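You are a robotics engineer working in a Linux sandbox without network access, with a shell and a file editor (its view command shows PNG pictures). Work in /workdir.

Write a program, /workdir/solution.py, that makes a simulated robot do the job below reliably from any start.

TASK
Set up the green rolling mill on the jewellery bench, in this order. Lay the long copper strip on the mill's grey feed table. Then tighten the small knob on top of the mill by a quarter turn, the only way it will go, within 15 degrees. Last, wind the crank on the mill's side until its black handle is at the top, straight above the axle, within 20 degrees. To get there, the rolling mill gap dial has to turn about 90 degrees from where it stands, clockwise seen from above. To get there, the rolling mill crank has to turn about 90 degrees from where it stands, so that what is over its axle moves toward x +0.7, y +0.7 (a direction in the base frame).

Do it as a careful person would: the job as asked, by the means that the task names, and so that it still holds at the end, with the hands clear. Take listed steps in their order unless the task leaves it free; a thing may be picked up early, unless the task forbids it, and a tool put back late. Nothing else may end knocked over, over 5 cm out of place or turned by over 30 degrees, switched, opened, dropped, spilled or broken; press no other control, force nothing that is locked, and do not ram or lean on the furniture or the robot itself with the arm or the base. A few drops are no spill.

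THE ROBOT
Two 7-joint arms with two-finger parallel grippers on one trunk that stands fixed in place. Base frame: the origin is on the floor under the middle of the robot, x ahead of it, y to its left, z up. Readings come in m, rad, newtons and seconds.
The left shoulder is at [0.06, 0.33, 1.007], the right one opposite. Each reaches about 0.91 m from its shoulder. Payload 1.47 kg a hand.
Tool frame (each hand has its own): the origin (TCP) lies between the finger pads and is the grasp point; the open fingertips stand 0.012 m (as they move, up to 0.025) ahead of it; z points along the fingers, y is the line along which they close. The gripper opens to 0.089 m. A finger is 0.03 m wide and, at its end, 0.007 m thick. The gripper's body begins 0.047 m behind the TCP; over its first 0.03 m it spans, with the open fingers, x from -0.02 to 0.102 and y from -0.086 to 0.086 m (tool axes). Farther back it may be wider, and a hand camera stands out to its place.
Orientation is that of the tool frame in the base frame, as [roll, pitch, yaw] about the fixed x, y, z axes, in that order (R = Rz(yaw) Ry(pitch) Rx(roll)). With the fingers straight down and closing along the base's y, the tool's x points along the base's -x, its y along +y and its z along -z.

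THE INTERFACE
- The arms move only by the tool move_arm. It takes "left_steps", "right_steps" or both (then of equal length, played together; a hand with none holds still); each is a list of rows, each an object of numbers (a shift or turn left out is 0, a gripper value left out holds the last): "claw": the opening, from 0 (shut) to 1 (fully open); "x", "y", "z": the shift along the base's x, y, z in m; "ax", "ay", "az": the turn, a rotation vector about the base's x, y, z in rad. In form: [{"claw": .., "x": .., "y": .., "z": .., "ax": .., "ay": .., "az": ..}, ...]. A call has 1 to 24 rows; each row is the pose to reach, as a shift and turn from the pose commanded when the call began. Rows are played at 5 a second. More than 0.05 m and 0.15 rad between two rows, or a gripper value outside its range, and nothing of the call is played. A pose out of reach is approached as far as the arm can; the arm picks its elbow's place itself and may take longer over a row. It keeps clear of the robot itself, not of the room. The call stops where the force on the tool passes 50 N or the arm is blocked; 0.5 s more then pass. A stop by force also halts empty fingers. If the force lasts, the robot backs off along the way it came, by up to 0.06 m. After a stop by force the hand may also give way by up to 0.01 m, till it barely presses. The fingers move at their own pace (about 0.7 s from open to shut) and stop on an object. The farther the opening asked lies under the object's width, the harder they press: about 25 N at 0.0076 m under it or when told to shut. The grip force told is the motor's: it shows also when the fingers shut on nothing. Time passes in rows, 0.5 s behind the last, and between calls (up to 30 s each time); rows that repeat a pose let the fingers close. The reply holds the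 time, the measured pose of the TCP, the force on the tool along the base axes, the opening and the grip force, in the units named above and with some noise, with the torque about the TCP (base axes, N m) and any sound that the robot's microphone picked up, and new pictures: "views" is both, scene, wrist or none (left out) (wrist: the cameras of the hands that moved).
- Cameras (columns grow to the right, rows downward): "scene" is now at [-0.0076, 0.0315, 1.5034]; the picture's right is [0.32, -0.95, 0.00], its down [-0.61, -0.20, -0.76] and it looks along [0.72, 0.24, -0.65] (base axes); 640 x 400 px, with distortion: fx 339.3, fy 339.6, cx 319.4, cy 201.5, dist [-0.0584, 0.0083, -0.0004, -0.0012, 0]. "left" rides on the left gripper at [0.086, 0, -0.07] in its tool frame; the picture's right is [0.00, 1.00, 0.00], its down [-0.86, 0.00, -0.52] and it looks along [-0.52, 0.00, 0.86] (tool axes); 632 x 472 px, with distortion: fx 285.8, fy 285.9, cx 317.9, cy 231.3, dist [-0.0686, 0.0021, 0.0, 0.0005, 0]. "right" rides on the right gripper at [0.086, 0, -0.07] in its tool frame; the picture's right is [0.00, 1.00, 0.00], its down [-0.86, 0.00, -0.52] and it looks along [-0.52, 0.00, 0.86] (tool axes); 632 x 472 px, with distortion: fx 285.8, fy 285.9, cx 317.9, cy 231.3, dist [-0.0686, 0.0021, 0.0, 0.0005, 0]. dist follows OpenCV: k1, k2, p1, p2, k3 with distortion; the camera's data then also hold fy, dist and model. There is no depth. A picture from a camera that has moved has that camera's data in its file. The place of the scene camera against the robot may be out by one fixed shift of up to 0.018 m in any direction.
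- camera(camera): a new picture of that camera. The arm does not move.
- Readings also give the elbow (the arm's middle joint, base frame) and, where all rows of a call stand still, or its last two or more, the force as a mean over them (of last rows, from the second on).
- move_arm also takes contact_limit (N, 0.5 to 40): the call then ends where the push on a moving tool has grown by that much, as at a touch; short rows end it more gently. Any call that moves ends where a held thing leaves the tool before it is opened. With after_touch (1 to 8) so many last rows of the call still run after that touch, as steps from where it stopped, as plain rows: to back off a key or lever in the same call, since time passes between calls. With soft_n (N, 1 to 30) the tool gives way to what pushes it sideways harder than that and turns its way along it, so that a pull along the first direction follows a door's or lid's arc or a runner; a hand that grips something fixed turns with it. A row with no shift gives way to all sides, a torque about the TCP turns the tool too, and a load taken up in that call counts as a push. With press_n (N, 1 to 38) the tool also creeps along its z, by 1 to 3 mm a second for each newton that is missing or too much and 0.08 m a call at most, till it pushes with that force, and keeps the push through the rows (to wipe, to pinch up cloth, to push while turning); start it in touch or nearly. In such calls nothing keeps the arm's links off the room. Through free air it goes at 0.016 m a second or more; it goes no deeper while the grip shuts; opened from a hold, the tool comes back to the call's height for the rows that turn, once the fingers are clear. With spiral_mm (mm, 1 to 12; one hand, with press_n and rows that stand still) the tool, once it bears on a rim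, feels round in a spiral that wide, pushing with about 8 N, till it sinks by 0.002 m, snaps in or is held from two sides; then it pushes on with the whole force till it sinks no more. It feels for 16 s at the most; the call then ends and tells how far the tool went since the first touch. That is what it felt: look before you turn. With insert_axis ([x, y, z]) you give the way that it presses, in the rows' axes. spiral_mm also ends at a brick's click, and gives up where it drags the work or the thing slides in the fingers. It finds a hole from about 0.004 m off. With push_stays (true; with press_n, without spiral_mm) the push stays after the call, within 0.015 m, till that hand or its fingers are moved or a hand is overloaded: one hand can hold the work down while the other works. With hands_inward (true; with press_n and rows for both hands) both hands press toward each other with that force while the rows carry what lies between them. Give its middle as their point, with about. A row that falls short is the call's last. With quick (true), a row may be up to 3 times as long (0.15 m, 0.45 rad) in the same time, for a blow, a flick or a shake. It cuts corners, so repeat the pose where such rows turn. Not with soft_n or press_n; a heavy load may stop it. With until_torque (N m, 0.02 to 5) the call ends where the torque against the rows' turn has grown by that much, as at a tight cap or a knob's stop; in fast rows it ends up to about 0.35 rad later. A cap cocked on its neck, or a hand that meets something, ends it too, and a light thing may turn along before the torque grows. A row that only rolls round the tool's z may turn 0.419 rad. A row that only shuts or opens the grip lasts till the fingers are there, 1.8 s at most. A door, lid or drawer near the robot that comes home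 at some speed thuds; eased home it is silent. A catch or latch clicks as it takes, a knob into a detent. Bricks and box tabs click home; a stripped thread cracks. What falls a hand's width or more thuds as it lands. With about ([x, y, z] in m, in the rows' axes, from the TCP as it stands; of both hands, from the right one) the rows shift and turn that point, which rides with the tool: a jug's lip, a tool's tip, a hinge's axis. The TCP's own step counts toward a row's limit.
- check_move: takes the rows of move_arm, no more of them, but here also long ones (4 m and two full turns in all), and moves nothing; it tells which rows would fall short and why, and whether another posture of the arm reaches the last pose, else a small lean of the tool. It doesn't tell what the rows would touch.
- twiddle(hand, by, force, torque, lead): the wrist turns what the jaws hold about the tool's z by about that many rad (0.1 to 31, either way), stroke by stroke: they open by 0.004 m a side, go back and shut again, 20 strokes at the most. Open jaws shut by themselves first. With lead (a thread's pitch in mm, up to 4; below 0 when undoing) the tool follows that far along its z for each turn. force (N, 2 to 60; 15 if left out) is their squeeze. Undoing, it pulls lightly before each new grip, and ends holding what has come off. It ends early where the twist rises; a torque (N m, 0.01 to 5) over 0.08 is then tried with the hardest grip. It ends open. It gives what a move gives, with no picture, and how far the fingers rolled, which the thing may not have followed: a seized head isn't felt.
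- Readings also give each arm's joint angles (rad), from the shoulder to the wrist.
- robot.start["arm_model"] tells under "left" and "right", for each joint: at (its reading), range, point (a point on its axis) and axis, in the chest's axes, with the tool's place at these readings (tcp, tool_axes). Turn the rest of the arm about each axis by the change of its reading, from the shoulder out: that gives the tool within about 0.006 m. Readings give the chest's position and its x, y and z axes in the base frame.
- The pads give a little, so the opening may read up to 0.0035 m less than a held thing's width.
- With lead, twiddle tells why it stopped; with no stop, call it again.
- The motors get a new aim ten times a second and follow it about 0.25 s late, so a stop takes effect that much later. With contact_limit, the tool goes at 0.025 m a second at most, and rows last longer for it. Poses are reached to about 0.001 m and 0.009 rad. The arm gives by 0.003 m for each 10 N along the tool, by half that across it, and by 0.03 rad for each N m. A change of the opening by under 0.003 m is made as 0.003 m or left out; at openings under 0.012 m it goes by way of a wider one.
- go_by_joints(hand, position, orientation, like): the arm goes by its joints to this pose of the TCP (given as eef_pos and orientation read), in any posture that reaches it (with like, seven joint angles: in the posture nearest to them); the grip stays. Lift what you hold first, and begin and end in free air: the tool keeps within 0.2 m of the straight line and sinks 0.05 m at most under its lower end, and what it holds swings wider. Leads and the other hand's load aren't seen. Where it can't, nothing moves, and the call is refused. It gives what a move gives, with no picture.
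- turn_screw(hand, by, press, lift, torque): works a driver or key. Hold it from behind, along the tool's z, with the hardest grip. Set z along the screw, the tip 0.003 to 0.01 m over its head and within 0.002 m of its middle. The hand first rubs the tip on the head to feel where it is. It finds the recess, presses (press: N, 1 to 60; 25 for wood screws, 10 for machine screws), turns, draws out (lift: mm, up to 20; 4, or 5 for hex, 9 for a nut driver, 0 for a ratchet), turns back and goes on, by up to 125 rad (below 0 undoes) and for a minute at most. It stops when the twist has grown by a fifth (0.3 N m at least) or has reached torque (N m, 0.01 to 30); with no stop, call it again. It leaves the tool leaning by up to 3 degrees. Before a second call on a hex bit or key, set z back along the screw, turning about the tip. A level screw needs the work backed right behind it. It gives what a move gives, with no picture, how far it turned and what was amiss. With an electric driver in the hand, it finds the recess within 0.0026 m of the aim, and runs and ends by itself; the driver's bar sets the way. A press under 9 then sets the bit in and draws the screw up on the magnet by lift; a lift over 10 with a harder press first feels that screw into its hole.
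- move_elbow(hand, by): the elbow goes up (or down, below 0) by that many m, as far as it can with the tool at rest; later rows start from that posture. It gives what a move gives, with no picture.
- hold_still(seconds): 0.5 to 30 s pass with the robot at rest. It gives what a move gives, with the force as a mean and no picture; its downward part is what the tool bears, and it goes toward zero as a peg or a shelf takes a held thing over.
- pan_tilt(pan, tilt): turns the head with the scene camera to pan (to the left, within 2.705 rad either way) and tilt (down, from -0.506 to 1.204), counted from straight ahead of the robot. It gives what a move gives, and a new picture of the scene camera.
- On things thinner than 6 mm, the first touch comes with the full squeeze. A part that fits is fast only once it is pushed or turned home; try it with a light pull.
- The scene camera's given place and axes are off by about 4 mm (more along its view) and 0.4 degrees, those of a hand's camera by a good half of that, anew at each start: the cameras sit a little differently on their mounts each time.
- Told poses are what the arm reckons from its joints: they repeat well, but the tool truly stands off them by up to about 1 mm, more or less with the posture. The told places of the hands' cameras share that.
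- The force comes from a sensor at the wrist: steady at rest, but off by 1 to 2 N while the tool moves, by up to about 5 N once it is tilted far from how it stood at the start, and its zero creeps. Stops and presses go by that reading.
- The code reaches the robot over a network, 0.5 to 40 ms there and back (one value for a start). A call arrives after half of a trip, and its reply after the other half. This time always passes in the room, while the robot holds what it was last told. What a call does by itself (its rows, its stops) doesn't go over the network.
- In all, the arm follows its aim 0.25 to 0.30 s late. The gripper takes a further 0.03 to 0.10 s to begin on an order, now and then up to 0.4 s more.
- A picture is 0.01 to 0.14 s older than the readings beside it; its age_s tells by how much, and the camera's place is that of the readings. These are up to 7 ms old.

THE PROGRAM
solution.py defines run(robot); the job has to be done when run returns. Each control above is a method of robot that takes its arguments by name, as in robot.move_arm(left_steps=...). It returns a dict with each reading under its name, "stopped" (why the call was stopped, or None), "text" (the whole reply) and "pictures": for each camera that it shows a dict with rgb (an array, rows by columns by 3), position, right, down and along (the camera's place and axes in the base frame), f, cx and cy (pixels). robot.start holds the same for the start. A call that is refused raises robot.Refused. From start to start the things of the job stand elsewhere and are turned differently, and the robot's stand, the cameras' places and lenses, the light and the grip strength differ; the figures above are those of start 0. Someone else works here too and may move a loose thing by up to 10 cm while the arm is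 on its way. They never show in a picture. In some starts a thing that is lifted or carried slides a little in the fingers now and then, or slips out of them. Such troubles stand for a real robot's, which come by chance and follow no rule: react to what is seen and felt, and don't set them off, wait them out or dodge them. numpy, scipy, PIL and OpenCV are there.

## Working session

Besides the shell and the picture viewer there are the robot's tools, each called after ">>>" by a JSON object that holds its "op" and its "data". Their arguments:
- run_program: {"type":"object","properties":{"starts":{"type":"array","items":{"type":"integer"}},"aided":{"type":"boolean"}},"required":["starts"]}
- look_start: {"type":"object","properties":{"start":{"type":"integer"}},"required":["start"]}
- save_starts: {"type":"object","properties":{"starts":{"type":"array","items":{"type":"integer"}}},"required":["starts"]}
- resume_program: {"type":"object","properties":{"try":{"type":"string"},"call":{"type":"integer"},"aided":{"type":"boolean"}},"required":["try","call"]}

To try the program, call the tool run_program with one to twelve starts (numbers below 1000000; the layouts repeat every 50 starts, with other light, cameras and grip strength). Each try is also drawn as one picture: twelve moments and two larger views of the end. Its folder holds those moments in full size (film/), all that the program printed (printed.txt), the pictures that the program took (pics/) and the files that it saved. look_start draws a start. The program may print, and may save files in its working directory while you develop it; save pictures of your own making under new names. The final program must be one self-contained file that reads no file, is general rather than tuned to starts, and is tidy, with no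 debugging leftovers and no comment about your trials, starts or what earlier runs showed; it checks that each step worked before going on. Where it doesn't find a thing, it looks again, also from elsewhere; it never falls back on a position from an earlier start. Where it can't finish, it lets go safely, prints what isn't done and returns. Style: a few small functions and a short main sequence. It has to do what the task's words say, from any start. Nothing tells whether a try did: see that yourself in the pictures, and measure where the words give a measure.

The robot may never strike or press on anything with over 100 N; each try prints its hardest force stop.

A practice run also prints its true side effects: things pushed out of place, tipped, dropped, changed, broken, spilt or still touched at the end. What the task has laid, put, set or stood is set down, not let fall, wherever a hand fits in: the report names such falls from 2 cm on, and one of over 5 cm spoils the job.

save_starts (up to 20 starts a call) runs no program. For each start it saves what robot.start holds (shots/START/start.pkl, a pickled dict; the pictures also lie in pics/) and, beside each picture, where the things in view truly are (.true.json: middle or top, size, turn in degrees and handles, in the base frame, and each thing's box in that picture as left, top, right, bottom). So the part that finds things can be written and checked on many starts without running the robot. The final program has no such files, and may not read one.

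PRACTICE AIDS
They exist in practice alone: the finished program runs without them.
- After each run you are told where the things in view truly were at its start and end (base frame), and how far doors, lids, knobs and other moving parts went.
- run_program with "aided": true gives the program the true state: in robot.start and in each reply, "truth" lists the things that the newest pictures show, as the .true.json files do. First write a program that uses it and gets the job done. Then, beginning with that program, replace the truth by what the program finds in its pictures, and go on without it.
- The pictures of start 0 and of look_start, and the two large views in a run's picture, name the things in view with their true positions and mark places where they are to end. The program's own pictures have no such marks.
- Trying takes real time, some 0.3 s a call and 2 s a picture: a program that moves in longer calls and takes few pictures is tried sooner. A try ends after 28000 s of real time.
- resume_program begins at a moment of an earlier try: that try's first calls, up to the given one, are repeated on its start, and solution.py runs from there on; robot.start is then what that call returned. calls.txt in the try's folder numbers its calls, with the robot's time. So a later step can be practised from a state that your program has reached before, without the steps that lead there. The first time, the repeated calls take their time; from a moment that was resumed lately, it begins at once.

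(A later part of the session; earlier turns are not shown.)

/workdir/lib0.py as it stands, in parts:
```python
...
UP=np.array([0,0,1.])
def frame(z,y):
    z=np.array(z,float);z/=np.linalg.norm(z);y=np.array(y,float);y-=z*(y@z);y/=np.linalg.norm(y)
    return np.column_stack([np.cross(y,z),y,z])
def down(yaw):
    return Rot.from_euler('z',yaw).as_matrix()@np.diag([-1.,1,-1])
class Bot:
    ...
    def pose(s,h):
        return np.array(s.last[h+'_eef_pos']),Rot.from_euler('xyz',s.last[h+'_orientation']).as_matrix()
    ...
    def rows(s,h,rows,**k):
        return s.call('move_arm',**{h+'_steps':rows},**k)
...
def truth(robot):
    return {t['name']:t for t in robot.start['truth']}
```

>>> {"op": "run_program", "data": {"starts": [0,5,14], "aided": true}}

```text
start 0: the program ran to its end; ended at 8 s after 170 calls; force stops 0; side effects: none; picture: runs/008_start0/film.png
truly, at the start (base frame, m): copper strip middle [0.217, 0.498, 0.861], turned -131.0 degrees; rolling mill feed table top [0.576, 0.194, 0.945], turned -45.0 degrees; rolling mill gap dial middle [0.622, 0.24, 1.047], turned to 0.0 degrees (shut 0.0, open 210.0); rolling mill crank middle [0.698, 0.121, 0.922], turned to 90.0 degrees (shut 0.0, open 360.0)
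truly, at the end (base frame, m): copper strip middle [0.217, 0.498, 0.861], turned -131.0 degrees; rolling mill feed table top [0.576, 0.194, 0.945], turned -45.0 degrees; rolling mill gap dial middle [0.622, 0.24, 1.047], turned to 0.0 degrees (shut 0.0, open 210.0); rolling mill crank middle [0.698, 0.121, 0.922], turned to 90.0 degrees (shut 0.0, open 360.0); steel bench block middle [0.347, 0.672, 0.875], turned -45.0 degrees; brass blank middle [0.41, 0.594, 0.861], turned 45.0 degrees; resin pendant middle [0.446, 0.53, 0.863], turned -45.0 degrees; nylon jaw pliers middle [0.392, 0.413, 0.865], turned 57.0 degrees; thread tension dial middle [0.171, -0.878, 0.998], turned to 90.0 degrees (shut 0.0, open 180.0); buffing mop middle [0.485, 0.817, 0.975], turned to 0.0 degrees (shut 0.0, open 360.0); nylon jaw pliers jaw middle [0.406, 0.389, 0.865], turned to 0.0 degrees (shut 0.0, open 24.0); resin pendant middle [0.488, 0.488, 0.863], turned -45.0 degrees
truly, parts that move: rolling mill gap dial turns from 0 (shut) to 210 (open) degrees: 0 at the start, 0 to 0 on the way, 0 at the end; rolling mill crank turns from 0 (shut) to 360 (open) degrees: 90 at the start, 90 to 90 on the way, 90 at the end; buffing mop turns from 0 (shut) to 360 (open) degrees: 0 at the start, 0 to 0 on the way, 0 at the end; nylon jaw pliers jaw turns from 0 (shut) to 24 (open) degrees: 0 at the start, 0 to 0 on the way, 0 at the end; thread tension dial turns from 0 (shut) to 180 (open) degrees: 90 at the start, 90 to 90 on the way, 90 at the end
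theta [-60, -45, -30, -15, 0, 15, 30, 45, 60]
camera toward u 1.0
pick 0.15 . Y Y Y Y Y Y Y Y
pick 0.25 . . Y Y Y Y Y Y Y
pick 0.32 . . . . Y Y Y Y Y
pick 0.38 . . . . . . . Y Y
pick 0.44 . . . . . . . . .
place    Y Y Y Y Y Y Y Y Y
camera toward u -1.0
pick 0.15 . Y Y Y Y Y o Y Y
pick 0.25 . . o Y Y Y Y Y Y
pick 0.32 . . . . Y Y Y Y Y
pick 0.38 . . . . . . Y Y Y
pick 0.44 . . . . . . . Y Y
place    Y Y Y Y Y Y Y Y Y
slide 0.25 YYYY  YYYY  YYYY
slide 0.32 YYYY  YYYY  YYYo
slide 0.38 YYYo  YYYo  YYYo
slide 0.44 YYYo  YYYo  YYYo
slide 0.5 YYYo  YYYo  YYYo
{'.': 'right hand would fall short: row 1 (row 1: the arm would meet the other arm; short by 0.175 m and 0.838 rad; no clear posture reaches the last pose from here; it does with the tool turned by [-0.367, 0.087, 0.367] rad about the base axes)', 'Y': 'every row is in reach', 'o': 'left hand would fall short: row 1 (row 1: joint 2, 7 at its end (1 is at the shoulder); short by 0.089 m and 0.384 rad; another posture of the arm reaches the last pose)'}

start 5: the program ran to its end; ended at 6 s after 170 calls; force stops 0; side effects: none; picture: runs/008_start5/film.png
truly, at the start (base frame, m): copper strip middle [0.354, 0.679, 0.861], turned -146.0 degrees; rolling mill feed table top [0.682, 0.229, 0.945], turned -45.0 degrees; rolling mill gap dial middle [0.728, 0.276, 1.047], turned to 0.0 degrees (shut 0.0, open 210.0); rolling mill crank middle [0.804, 0.157, 0.922], turned to 90.0 degrees (shut 0.0, open 360.0)
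truly, at the end (base frame, m): copper strip middle [0.354, 0.679, 0.861], turned -146.0 degrees; rolling mill feed table top [0.682, 0.229, 0.945], turned -45.0 degrees; rolling mill gap dial middle [0.728, 0.276, 1.047], turned to 0.0 degrees (shut 0.0, open 210.0); rolling mill crank middle [0.804, 0.157, 0.922], turned to 90.0 degrees (shut 0.0, open 360.0); thread tension dial middle [0.277, -0.843, 0.998], turned to 90.0 degrees (shut 0.0, open 180.0); sewing machine start button middle [0.281, -0.847, 0.95], slid to -0.0 (shut 0.0, open 0.002); steel bench block middle [0.453, 0.707, 0.875], turned -45.0 degrees; nylon jaw pliers middle [0.498, 0.449, 0.865], turned 57.0 degrees
truly, parts that move: rolling mill gap dial turns from 0 (shut) to 210 (open) degrees: 0 at the start, 0 to 0 on the way, 0 at the end; rolling mill crank turns from 0 (shut) to 360 (open) degrees: 90 at the start, 90 to 90 on the way, 90 at the end; thread tension dial turns from 0 (shut) to 180 (open) degrees: 90 at the start, 90 to 90 on the way, 90 at the end; sewing machine start button slides from 0 (shut) to 2 (open) mm: -0 at the start, -0 to -0 on the way, -0 at the end
theta [-60, -45, -30, -15, 0, 15, 30, 45, 60]
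camera toward u 1.0
pick 0.15 Y Y Y Y Y Y Y Y Y
pick 0.25 . Y Y Y Y Y Y Y Y
pick 0.32 . . . Y Y Y Y Y Y
pick 0.38 . . . . Y Y Y Y Y
pick 0.44 . . . . . Y Y Y Y
place    Y Y Y Y Y Y Y Y Y
camera toward u -1.0
pick 0.15 Y Y Y Y Y Y Y Y Y
pick 0.25 . o Y Y Y Y Y Y Y
pick 0.32 . . . o Y Y Y Y Y
pick 0.38 . . . . Y Y Y Y Y
pick 0.44 . . . . . Y Y o Y
place    Y Y Y Y Y Y Y o o
slide 0.25 YYYY  YYYo  YYYo
slide 0.32 YYYo  YYYo  YYYo
slide 0.38 YYYo  YYYo  YYYo
slide 0.44 YYYo  YYYo  YYYo
slide 0.5 YYYo  YYYo  YYYo
{'Y': 'every row is in reach', '.': 'right hand would fall short: row 1 (row 1: the arm would meet the other arm; short by 0.196 m and 0.82 rad; no clear posture reaches the last pose from here; it does with the tool turned by [-0.122, 0.14, 0.192] rad about the base axes)', 'o': 'left hand would fall short: row 1 (row 1: joint 2, 7 at its end (1 is at the shoulder); short by 0.097 m and 0.419 rad; another posture of the arm reaches the last pose)'}

start 14: the program ran to its end; ended at 9 s after 170 calls; force stops 0; side effects: none; picture: runs/008_start14/film.png
truly, at the start (base frame, m): copper strip middle [0.513, 0.292, 0.861], turned 88.0 degrees; rolling mill feed table top [0.494, -0.27, 0.945], turned -90.0 degrees; rolling mill gap dial middle [0.56, -0.27, 1.047], turned to 0.0 degrees (shut 0.0, open 210.0); rolling mill crank middle [0.529, -0.407, 0.922], turned to 90.0 degrees (shut 0.0, open 360.0)
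truly, at the end (base frame, m): copper strip middle [0.513, 0.292, 0.861], turned 88.0 degrees; rolling mill feed table top [0.494, -0.27, 0.945], turned -90.0 degrees; rolling mill gap dial middle [0.56, -0.27, 1.047], turned to 0.0 degrees (shut 0.0, open 210.0); rolling mill crank middle [0.529, -0.407, 0.922], turned to 90.0 degrees (shut 0.0, open 360.0); tarnished bangle middle [0.49, 0.64, 0.866], turned 0.0 degrees
truly, parts that move: rolling mill gap dial turns from 0 (shut) to 210 (open) degrees: 0 at the start, 0 to 0 on the way, 0 at the end; rolling mill crank turns from 0 (shut) to 360 (open) degrees: 90 at the start, 90 to 90 on the way, 90 at the end
theta [-60, -45, -30, -15, 0, 15, 30, 45, 60]
camera toward u 1.0
pick 0.15 Y Y Y o o o o o Y
pick 0.25 Y Y Y Y Y Y Y o Y
pick 0.32 Y Y Y Y Y Y Y Y Y
pick 0.38 Y Y Y Y Y Y Y Y Y
pick 0.44 . Y Y Y Y Y Y Y Y
place    Y Y o o o o Y Y Y
camera toward u -1.0
pick 0.15 Y Y Y Y Y Y o o o
pick 0.25 Y Y Y Y Y Y Y Y o
pick 0.32 Y Y Y Y Y Y Y Y o
pick 0.38 Y Y Y Y Y Y Y Y Y
pick 0.44 . Y Y Y Y Y Y Y Y
place    Y Y Y Y o o o o o
slide 0.25 YYYo  YYYo  YYYo
slide 0.32 YYYo  YYYo  YYYo
slide 0.38 YYYo  YYYo  YYYo
slide 0.44 YYYo  YYYo  YYYo
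slide 0.5 YYYo  YYYo  YYYo
{'Y': 'every row is in reach', 'o': 'left hand would fall short: row 1 (row 1: joint 2, 7 at its end (1 is at the shoulder); short by 0.112 m and 0.489 rad; another posture of the arm reaches the last pose)', '.': 'right hand would fall short: row 1 (row 1: the arm is stretched; short by 0.065 m and 0.157 rad; no clear posture reaches the last pose from here; it does with the tool turned by [0.314, 0.192, 0.367] rad about the base axes)'}
```

```bash
cd /workdir; cat lib0.py > solution.py; cat >> solution.py <<'E'
def tr(b,name='copper strip'):
    for t in b.last.get('truth',[]):
        if t['name']==name:
            print('   TRUTH',t['centre'],t.get('yaw'),t.get('tilt'),t.get('now'));return t
def say(b,h,tag=''):
    L=b.last;print(tag,'t',L['time'],L[h+'_eef_pos'],'F',L[h+'_wrist_force'],'T',L[h+'_wrist_torque'],L[h+'_gripper_width'],L[h+'_gripper_force'],np.round(L[h+'_joint angles'],2).tolist(),(L['stopped'] or '')[:90])
def run(robot):
    b=Bot(robot);T=truth(robot)
    dial=np.array(T['rolling mill gap dial']['pivot']);yaw=np.radians(T['rolling mill feed table']['yaw']+90)
    W=np.array([np.cos(yaw),np.sin(yaw),0]);U=np.cross(UP,W)
    at=lambda u,w,z: np.r_[dial[:2],z]+u*U+w*W
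    wrap=lambda a:(a+np.pi/2)%np.pi-np.pi/2
    h='left';t=T['copper strip']
    b.go('right',[.25,-.5,1.25],down(0))
    def go(h,*a,**k):
        r=b.go(h,*a,**k)
        if r['stopped'] and 'left the tool' in r['stopped']: print('LEFT TOOL');r=b.go(h,*a,**k)
        return r
    st=np.array(t['centre']);d=wrap(np.radians(t['yaw'])+np.pi/2-yaw)
    side=np.pi/2*(1 if d>0 else -1)
    cur=Rot.from_matrix(b.pose(h)[1]@down(0).T).as_rotvec()[2]
    goal=yaw+side+d
    mid=(cur+goal)/2
    go(h,st+[0,0,.3],down(mid),claw=.52);go(h,st+[0,0,.2],down(goal));say(b,h,'over')
    for it in range(8):
        go(h,st+[0,0,.07],down(yaw+side+d),claw=.52,views='wrist');t=tr(b)
        s2=np.array(t['centre']);d2=(np.radians(t['yaw'])+np.pi/2-yaw-d+np.pi/2)%np.pi-np.pi/2+d
        moved=np.linalg.norm(s2-st)>.003;st=s2;d=d2
        if moved: continue
        if abs(d)<.12 and np.linalg.norm(st-at(.36,-.10,.861))<.012:break
        go(h,st+[0,0,.03],down(yaw+side+d))
        go(h,st+[0,0,.015],contact_limit=2);say(b,h,'touch')
        b.rows(h,[{}]*3,press_n=6)
        z=b.pose(h)[0][2];R=b.pose(h)[1]
        if abs(d)>.3:
            go(h,at(.42,-.06,z),step=.02,press_n=6);say(b,h,'stage')
            go(h,None,down(yaw+side-.2*d),press_n=6);say(b,h,'turn')
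            go(h,at(.36,-.10,z),step=.02,press_n=6)
        else:
            go(h,at(.36,-.10,z),down(yaw+side-.2*d),step=.02,press_n=6)
        say(b,h,'slid');st=at(.36,-.10,.861);d=0
        go(h,b.pose(h)[0]+[0,0,.04])
    for it in range(3):
        need=(st-at(0,-.15+.009,.861))@W
        if need<.003:break
        go(h,st+.017*W+[0,0,.035],down(yaw+side),claw=0)
        go(h,st+.017*W+[0,0,.015],contact_limit=2);say(b,h,'touch')
        b.rows(h,[{}]*3,press_n=5)
        go(h,b.pose(h)[0]-need*W,step=.01,press_n=5);say(b,h,'pushed')
        go(h,b.pose(h)[0]+[0,0,.05],claw=0);go(h,claw=.6,views='wrist');st=np.array(tr(b)['centre'])
    go(h,at(.5,-.02,1.15));say(b,h,'park')
    h='right';th=np.radians(40);Z=W*np.cos(th)+U*np.sin(th);R=frame(Z,UP)
    corner=.0245*Z-.015*R[:,0]
    us=(st-dial)@U
    go(h,at(us-.1,-.25,1.05)-corner,R,claw=.3);say(b,h,'flat')
    go(h,at(us-.02,-.2,.8615)-corner,R);say(b,h,'flat')
    go(h,at(us,-.165,.8615)-corner,R,views='both');say(b,h,'near');tr(b)
    go(h,at(us,-.14,.8615)-corner,R,contact_limit=3);say(b,h,'edge');print('edge w',(b.pose(h)[0]+corner-dial)@W)
    go(h,b.pose(h)[0]-.002*W,R)
    b.rows(h,[{'claw':0}],views='both');say(b,h,'grip');tr(b)
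    go(h,b.pose(h)[0]+[0,0,.015],R,step=.01)
    go(h,at(us,-.125,.90)-corner,R,step=.02,views='both');say(b,h,'lift');tr(b)
    go(h,at(.15,-.125,.90)-corner,R,step=.025);say(b,h,'carry')
    go(h,at(.10,-.13,.958)-corner,R,step=.025)
    go(h,at(0,-.13,.958)-corner,R,step=.025,views='both');say(b,h,'over');tr(b)
    go(h,at(0,-.13,.948)-corner,R,step=.01)
    go(h,at(0,-.11,.948)-corner,R,contact_limit=2.5);say(b,h,'edge');print('edge w',(b.pose(h)[0]+corner-dial)@W)
    go(h,b.pose(h)[0]-.002*W,R)
    go(h,b.pose(h)[0]-[0,0,.006],R,contact_limit=1.5,views='both');say(b,h,'down');tr(b)
    b.rows(h,[{'claw':.25}],views='both');say(b,h,'open');tr(b)
    go(h,b.pose(h)[0]-.06*W,R,step=.02,views='both');say(b,h,'back');tr(b)
E
```

```text
(no output)
```

>>> {"op": "run_program", "data": {"starts": [0,14], "aided": true}}

```text
start 0: the program ran to its end; ended at 97 s after 75 calls; force stops 2, the hardest at 90 N; side effects: none; picture: runs/009_start0/film.png
truly, at the start (base frame, m): copper strip middle [0.217, 0.498, 0.861], turned -131.0 degrees; rolling mill feed table top [0.576, 0.194, 0.945], turned -45.0 degrees; rolling mill gap dial middle [0.622, 0.24, 1.047], turned to 0.0 degrees (shut 0.0, open 210.0); rolling mill crank middle [0.698, 0.121, 0.922], turned to 90.0 degrees (shut 0.0, open 360.0)
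truly, at the end (base frame, m): copper strip middle [0.233, 0.482, 0.861], turned -136.0 degrees; rolling mill feed table top [0.576, 0.194, 0.945], turned -45.0 degrees; rolling mill gap dial middle [0.622, 0.24, 1.047], turned to 0.0 degrees (shut 0.0, open 210.0); rolling mill crank middle [0.698, 0.121, 0.922], turned to 90.0 degrees (shut 0.0, open 360.0); lower mill roller middle [0.622, 0.24, 0.923], turned to -30.0 degrees (shut 0.0, open 360.0); upper mill roller middle [0.622, 0.24, 0.968], turned to 30.0 degrees (shut 0.0, open 360.0); upper roller bearings middle [0.622, 0.24, 0.968], slid to -0.0002 (shut 0.0, open 0.001); copper offcut middle [0.552, 0.368, 0.861], turned 54.0 degrees; steel bench block middle [0.347, 0.672, 0.875], turned -45.0 degrees; nylon jaw pliers jaw middle [0.406, 0.389, 0.865], turned to 0.0 degrees (shut 0.0, open 24.0); brass blank middle [0.41, 0.594, 0.861], turned 45.0 degrees; copper offcut middle [0.612, 0.385, 0.861], turned 51.0 degrees; nylon jaw pliers middle [0.392, 0.413, 0.865], turned 57.0 degrees; bangle drawer middle [0.586, 0.345, 0.736], slid to 0.0 (shut 0.0, open 0.332); resin pendant middle [0.446, 0.53, 0.863], turned -45.0 degrees; rouge bar middle [0.248, 0.813, 0.872], turned 55.0 degrees
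truly, parts that move: rolling mill gap dial turns from 0 (shut) to 210 (open) degrees: 0 at the start, 0 to 0 on the way, 0 at the end; rolling mill crank turns from 0 (shut) to 360 (open) degrees: 90 at the start, 90 to 90 on the way, 90 at the end; nylon jaw pliers jaw turns from 0 (shut) to 24 (open) degrees: 0 at the start, 0 to 0 on the way, 0 at the end; wire drawer slides from 0 (shut) to 332 (open) mm: 0 at the start, 0 to 0 on the way, 0 at the end; buffing motor switch slides from 0 (shut) to 2 (open) mm: -0 at the start, -0 to -0 on the way, -0 at the end; buffing mop turns from 0 (shut) to 360 (open) degrees: 0 at the start, 0 to 0 on the way, 0 at the end; upper roller bearings slides from 0 (shut) to 1 (open) mm: -0.2 at the start, -0.2 to -0.2 on the way, -0.2 at the end; upper mill roller turns from 0 (shut) to 360 (open) degrees: 30 at the start, 30 to 30 on the way, 30 at the end
 stopped in row 1 (left hand): the arm was blocked (upper arm on something outside); the co
pushed t 70.3 [0.2259, 0.424, 1.0297] F [-0.2, -0.1, 0.3] T [0.0, -0.03, 0.01] 0.0 18.5 [2.97, -1.98, 0.1, 2.39, 0.38, 2.83, -0.71] 
   TRUTH [0.233, 0.482, 0.861] -136.0 0 None
park t 74.2 [0.2545, 0.5793, 1.1497] F [-0.1, -0.2, 0.0] T [0.02, -0.03, 0.02] 0.0532 0.0 [2.62, -1.59, 0.15, 1.78, 1.03, 2.99, -0.36] 
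flat t 79.5 [0.1824, 0.2847, 1.0504] F [-0.5, 0.0, 0.3] T [-0.03, -0.01, -0.09] 0.0269 0.0 [1.73, 0.48, -0.52, 2.26, -0.24, -1.18, -1.24] 
flat t 80.2 [0.1821, 0.2906, 1.0387] F [-0.3, 0.1, 0.2] T [-0.01, -0.01, -0.05] 0.0269 0.0 [1.72, 0.52, -0.51, 2.24, -0.22, -1.2, -1.24] 
near t 80.9 [0.1821, 0.2905, 1.0385] F [-0.2, 0.2, 0.2] T [-0.01, -0.01, -0.04] 0.0269 0.1 [1.72, 0.52, -0.51, 2.24, -0.22, -1.2, -1.24] 
   TRUTH [0.233, 0.482, 0.861] -136.0 0 None
edge t 81.7 [0.1821, 0.2905, 1.0386] F [-0.3, 0.1, 0.2] T [-0.02, -0.02, -0.05] 0.0269 0.1 [1.72, 0.52, -0.51, 2.24, -0.22, -1.2, -1.24] 
edge w -0.24693747759232856
grip t 83.6 [0.1802, 0.289, 1.0385] F [-0.2, 0.1, 0.2] T [-0.02, -0.02, -0.03] 0.0 20.7 [1.72, 0.52, -0.5, 2.25, -0.22, -1.2, -1.24] 
   TRUTH [0.233, 0.482, 0.861] -136.0 0 None
lift t 85.2 [0.1831, 0.3003, 1.0417] F [-0.3, -0.6, 0.5] T [-0.04, -0.01, -0.05] 0.0 20.5 [1.71, 0.54, -0.5, 2.2, -0.22, -1.18, -1.23] 
   TRUTH [0.233, 0.482, 0.861] -136.0 0 None
carry t 88.3 [0.41, 0.2346, 0.9] F [-0.2, 0.1, 0.4] T [-0.04, -0.01, -0.03] 0.0 20.8 [1.14, 1.12, -0.54, 1.71, -0.52, -1.51, -0.97] 
over t 91.4 [0.5135, 0.1246, 0.9585] F [0.1, 0.4, 0.2] T [-0.01, -0.01, 0.01] 0.0 19.7 [0.76, 1.0, -0.47, 1.62, -0.89, -1.54, -0.89] 
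   TRUTH [0.233, 0.482, 0.861] -136.0 0 None
edge t 93.7 [0.5197, 0.133, 0.9486] F [-0.6, -0.6, 0.2] T [0.02, -0.02, -0.05] 0.0 20.9 [0.7, 1.03, -0.38, 1.56, -0.92, -1.49, -0.91] stopped in row 1 (right hand): the force on the tool changed by as much as was asked; the 
edge w -0.11958754630063125
down t 95.2 [0.519, 0.1312, 0.9418] F [-0.5, 0.1, 0.0] T [0.01, -0.01, -0.07] 0.0 20.5 [0.69, 1.04, -0.38, 1.56, -0.92, -1.5, -0.92] 
   TRUTH [0.233, 0.482, 0.861] -136.0 0 None
open t 96.1 [0.5189, 0.1314, 0.9421] F [-0.3, 0.2, 0.3] T [-0.02, -0.01, -0.05] 0.0219 0.0 [0.7, 1.03, -0.38, 1.57, -0.92, -1.5, -0.92] 
   TRUTH [0.233, 0.482, 0.861] -136.0 0 None
back t 97.4 [0.4762, 0.0895, 0.942] F [-0.1, 0.3, 0.0] T [0.01, -0.01, -0.02] 0.0219 0.1 [0.58, 0.87, -0.23, 1.89, -1.03, -1.52, -1.15] 
   TRUTH [0.233, 0.482, 0.861] -136.0 0 None

start 14: the program ran to its end; ended at 88 s after 67 calls; force stops 0; side effects: none; picture: runs/009_start14/film.png
truly, at the start (base frame, m): copper strip middle [0.513, 0.292, 0.861], turned 88.0 degrees; rolling mill feed table top [0.494, -0.27, 0.945], turned -90.0 degrees; rolling mill gap dial middle [0.56, -0.27, 1.047], turned to 0.0 degrees (shut 0.0, open 210.0); rolling mill crank middle [0.529, -0.407, 0.922], turned to 90.0 degrees (shut 0.0, open 360.0)
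truly, at the end (base frame, m): copper strip middle [0.513, 0.292, 0.861], turned 88.0 degrees; rolling mill feed table top [0.494, -0.27, 0.945], turned -90.0 degrees; rolling mill gap dial middle [0.56, -0.27, 1.047], turned to 0.0 degrees (shut 0.0, open 210.0); rolling mill crank middle [0.529, -0.407, 0.922], turned to 90.0 degrees (shut 0.0, open 360.0); lower mill roller middle [0.56, -0.27, 0.923], turned to -30.0 degrees (shut 0.0, open 360.0); upper mill roller middle [0.56, -0.27, 0.968], turned to 30.0 degrees (shut 0.0, open 360.0); upper roller bearings middle [0.56, -0.27, 0.968], slid to -0.0002 (shut 0.0, open 0.001); nylon jaw pliers jaw middle [0.513, -0.012, 0.865], turned to 0.0 degrees (shut 0.0, open 24.0); copper offcut middle [0.6, -0.13, 0.861], turned 9.0 degrees; nylon jaw pliers middle [0.52, 0.015, 0.865], turned 12.0 degrees; copper offcut middle [0.63, -0.095, 0.861], turned 0.0 degrees; copper offcut middle [0.655, -0.16, 0.861], turned 6.0 degrees; bangle drawer middle [0.608, -0.17, 0.736], slid to 0.0 (shut 0.0, open 0.332); resin pendant middle [0.64, 0.0, 0.863], turned -90.0 degrees; steel bench block middle [0.67, 0.23, 0.875], turned -90.0 degrees; brass blank middle [0.66, 0.13, 0.861], turned 0.0 degrees
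truly, parts that move: rolling mill gap dial turns from 0 (shut) to 210 (open) degrees: 0 at the start, 0 to 0 on the way, 0 at the end; rolling mill crank turns from 0 (shut) to 360 (open) degrees: 90 at the start, 90 to 90 on the way, 90 at the end; buffing motor switch slides from 0 (shut) to 2 (open) mm: -0 at the start, -0 to -0 on the way, -0 at the end; jewellery scale tare button slides from 0 (shut) to 2 (open) mm: -0 at the start, -0 to -0 on the way, -0 at the end; buffing mop turns from 0 (shut) to 360 (open) degrees: 0 at the start, 0 to 0 on the way, 0 at the end; nylon jaw pliers jaw turns from 0 (shut) to 24 (open) degrees: 0 at the start, 0 to 0 on the way, 0 at the end; wire drawer slides from 0 (shut) to 332 (open) mm: 0 at the start, 0 to 0 on the way, 0 at the end; lower mill roller turns from 0 (shut) to 360 (open) degrees: -30 at the start, -30 to -30 on the way, -30 at the end
[0.4013, 0.2523, 0.9769] F [0.2, 0.0, 0.0] T [-0.01, 0.02, 0.0] 0.0 19.8 [2.5, -2.02, -0.58, 2.22, -1.33, 2.62, -3.06] 
pushed t 60.0 [0.3065, 0.2511, 0.9566] F [0.3, 0.1, 0.1] T [-0.01, 0.04, -0.01] 0.0 20.2 [2.3, -2.04, -0.66, 2.5, -1.05, 2.47, -2.84] 
   TRUTH [0.513, 0.292, 0.861] 88.0 0 None
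park t 63.8 [0.4335, 0.2398, 1.0841] F [-0.2, -0.1, 0.2] T [0.0, -0.03, -0.01] 0.0532 0.1 [2.72, -1.71, -0.42, 1.82, -1.32, 2.72, -3.06] 
flat t 68.7 [0.2802, 0.1882, 1.05] F [1.9, -1.0, -0.1] T [-0.01, -0.06, 0.27] 0.0268 0.1 [1.83, -0.06, -0.42, 2.42, -2.28, 1.02, 0.99] 
flat t 70.6 [0.3327, 0.2672, 0.8613] F [1.5, -0.8, -0.3] T [0.0, -0.07, 0.2] 0.0268 0.0 [1.71, 0.69, -0.39, 2.04, -2.34, 1.08, 1.43] 
near t 71.5 [0.367, 0.2871, 0.8614] F [1.7, -0.8, -0.2] T [0.0, -0.06, 0.22] 0.0268 0.0 [1.66, 0.76, -0.42, 1.91, -2.38, 1.0, 1.44] 
   TRUTH [0.513, 0.292, 0.861] 88.0 0 None
edge t 73.4 [0.3911, 0.2881, 0.8617] F [1.2, -0.7, -0.3] T [-0.01, -0.06, 0.23] 0.0268 0.0 [1.61, 0.78, -0.42, 1.87, -2.43, 0.98, 1.47] stopped in row 1 (right hand): the force on the tool changed by as much as was asked; the 
edge w -0.14049009699828702
grip t 75.2 [0.3892, 0.288, 0.8618] F [2.0, -0.7, -0.4] T [0.02, -0.08, 0.24] 0.0 21.0 [1.61, 0.78, -0.42, 1.88, -2.42, 0.98, 1.48] 
   TRUTH [0.513, 0.292, 0.861] 88.0 0 None
lift t 77.1 [0.4069, 0.2875, 0.8995] F [1.4, -0.6, -0.5] T [0.01, -0.1, 0.16] 0.0 21.4 [1.59, 0.7, -0.44, 1.88, -2.46, 0.91, 1.44] 
   TRUTH [0.513, 0.292, 0.861] 88.0 0 None
carry t 81.2 [0.4057, -0.1245, 0.9007] F [2.2, -0.9, -0.3] T [0.01, -0.07, 0.26] 0.0 21.1 [2.22, 0.65, -1.46, 3.08, -3.07, 1.54, 2.21] 
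over t 83.4 [0.4049, -0.1691, 0.9498] F [1.7, -0.5, -0.5] T [0.01, -0.08, 0.19] 0.0 21.1 [2.48, 1.49, -1.17, 3.16, -2.71, 1.37, 3.06] 
   TRUTH [0.513, 0.292, 0.861] 88.0 0 None
edge t 84.9 [0.4071, -0.1749, 0.9488] F [1.5, -0.6, -0.3] T [0.01, -0.09, 0.19] 0.0 20.7 [2.44, 1.49, -1.15, 3.16, -2.7, 1.42, 3.07] 
edge w -0.124490096998287
down t 86.5 [0.4051, -0.1744, 0.9428] F [1.0, -0.7, -0.2] T [-0.01, -0.06, 0.15] 0.0 21.1 [2.42, 1.48, -1.12, 3.16, -2.68, 1.44, 3.05] 
   TRUTH [0.513, 0.292, 0.861] 88.0 0 None
open t 87.5 [0.4051, -0.1745, 0.9428] F [1.2, -0.7, 0.1] T [-0.03, -0.04, 0.15] 0.022 0.1 [2.42, 1.48, -1.12, 3.16, -2.68, 1.44, 3.05] 
   TRUTH [0.513, 0.292, 0.861] 88.0 0 None
back t 88.2 [0.4043, -0.1745, 0.9418] F [1.9, -0.6, -0.2] T [-0.01, -0.06, 0.22] 0.022 0.1 [2.43, 1.49, -1.11, 3.16, -2.66, 1.43, 3.06] 
   TRUTH [0.513, 0.292, 0.861] 88.0 0 None
```

```bash
cd /workdir; head -12 runs/009_start0/printed.txt | cut -c1-230; head -8 runs/009_start14/printed.txt | cut -c1-230; head -5 runs/009_start14/calls.txt | cut -c1-300
```

```text
over t 8.6 [0.2165, 0.498, 1.0622] F [0.2, -0.4, 0.5] T [0.05, 0.03, 0.02] 0.0461 0.1 [2.57, -1.91, 0.08, 2.13, 0.35, 2.92, -2.54] 
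   TRUTH [0.217, 0.497, 0.861] -131.0 0 None
touch t 11.2 [0.2148, 0.498, 1.039] F [0.2, -0.2, 0.3] T [0.02, 0.04, 0.01] 0.0461 0.0 [2.58, -1.98, 0.09, 2.22, 0.4, 2.92, -2.48] stopped in row 1 (left hand): the arm was blocked (upper arm on something outside); the co
stage t 13.7 [0.2379, 0.4975, 1.0381] F [0.0, 0.1, 0.3] T [-0.03, 0.0, 0.01] 0.0461 0.0 [2.6, -1.98, 0.06, 2.19, 0.41, 2.98, -2.44] stopped in row 2 (left hand): the arm was blocked (upper arm on something outside); the co
turn t 15.0 [0.2373, 0.4974, 1.0389] F [0.2, -0.5, 0.7] T [0.07, 0.04, 0.01] 0.0461 0.0 [2.66, -1.98, 0.07, 2.21, 0.49, 2.96, -2.21] stopped in row 2 (left hand): the arm was blocked (upper arm on something outside); the co
slid t 15.9 [0.2397, 0.4936, 1.0387] F [0.0, 0.0, 0.5] T [-0.01, 0.0, 0.02] 0.0461 0.1 [2.68, -1.98, 0.07, 2.21, 0.49, 2.96, -2.2] stopped in row 1 (left hand): the arm was blocked (upper arm on something outside); the co
   TRUTH [0.233, 0.482, 0.861] -136.0 0 None
   TRUTH [0.233, 0.482, 0.861] -136.0 0 None
touch t 22.6 [0.252, 0.4736, 1.0403] F [0.3, -0.1, 0.5] T [0.01, 0.04, 0.01] 0.0461 0.0 [2.9, -1.98, 0.11, 2.26, 0.63, 2.89, -1.22] stopped in row 1 (left hand): the arm was blocked (upper arm on something outside); the co
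stage t 24.6 [0.2528, 0.4732, 1.0395] F [-0.1, -0.1, 0.4] T [0.02, -0.02, 0.0] 0.0461 0.0 [2.9, -1.98, 0.1, 2.27, 0.64, 2.89, -1.22] stopped in row 2 (left hand): the arm was blocked (arm near the robot's body); the command
turn t 26.4 [0.2535, 0.4719, 1.0518] F [0.2, -0.2, -0.1] T [0.02, 0.03, 0.02] 0.0461 0.1 [2.88, -1.94, 0.09, 2.21, 0.58, 2.9, -1.17] stopped in row 3 (left hand): the arm was blocked (upper arm on something outside); the co
slid t 27.8 [0.2829, 0.4388, 1.0404] F [0.1, -0.4, 0.5] T [0.04, 0.02, 0.01] 0.0461 0.1 [2.98, -1.98, 0.05, 2.22, 0.57, 2.95, -1.04] stopped in row 4 (left hand): the arm was blocked; the commanded pose is now the measured 
over t 6.9 [0.5123, 0.2925, 1.1451] F [0.2, 0.0, 0.2] T [0.0, 0.03, 0.0] 0.0464 0.0 [2.63, -1.45, -0.49, 1.44, -1.57, 2.66, -3.06] 
   TRUTH [0.513, 0.292, 0.861] 88.0 0 None
touch t 17.1 [0.5125, 0.293, 0.9316] F [0.0, 0.1, 0.2] T [-0.02, 0.0, 0.0] 0.0464 0.1 [2.22, -1.84, -0.92, 2.02, -1.54, 2.27, -3.06] 
slid t 19.0 [0.5112, 0.2934, 0.9231] F [0.1, -0.1, 0.2] T [0.02, 0.02, 0.0] 0.0464 0.1 [2.2, -1.86, -0.94, 2.03, -1.56, 2.26, -3.06] 
   TRUTH [0.513, 0.292, 0.861] 88.0 0 None
   TRUTH [0.513, 0.292, 0.861] 88.0 0 None
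touch t 23.0 [0.502, 0.2612, 0.9533] F [0.0, 0.2, 0.3] T [-0.03, -0.01, 0.0] 0.0464 0.1 [2.42, -1.93, -0.76, 2.0, -1.61, 2.44, -3.06] 
slid t 24.9 [0.502, 0.2622, 0.9449] F [0.2, 0.0, 0.2] T [0.0, 0.03, 0.0] 0.0464 0.1 [2.41, -1.94, -0.77, 2.0, -1.61, 2.44, -3.06] 
1 1.6 s move_arm
2 5.2 s move_arm
3 6.9 s move_arm
4 7.6 s move_arm
5 8.4 s move_arm
```

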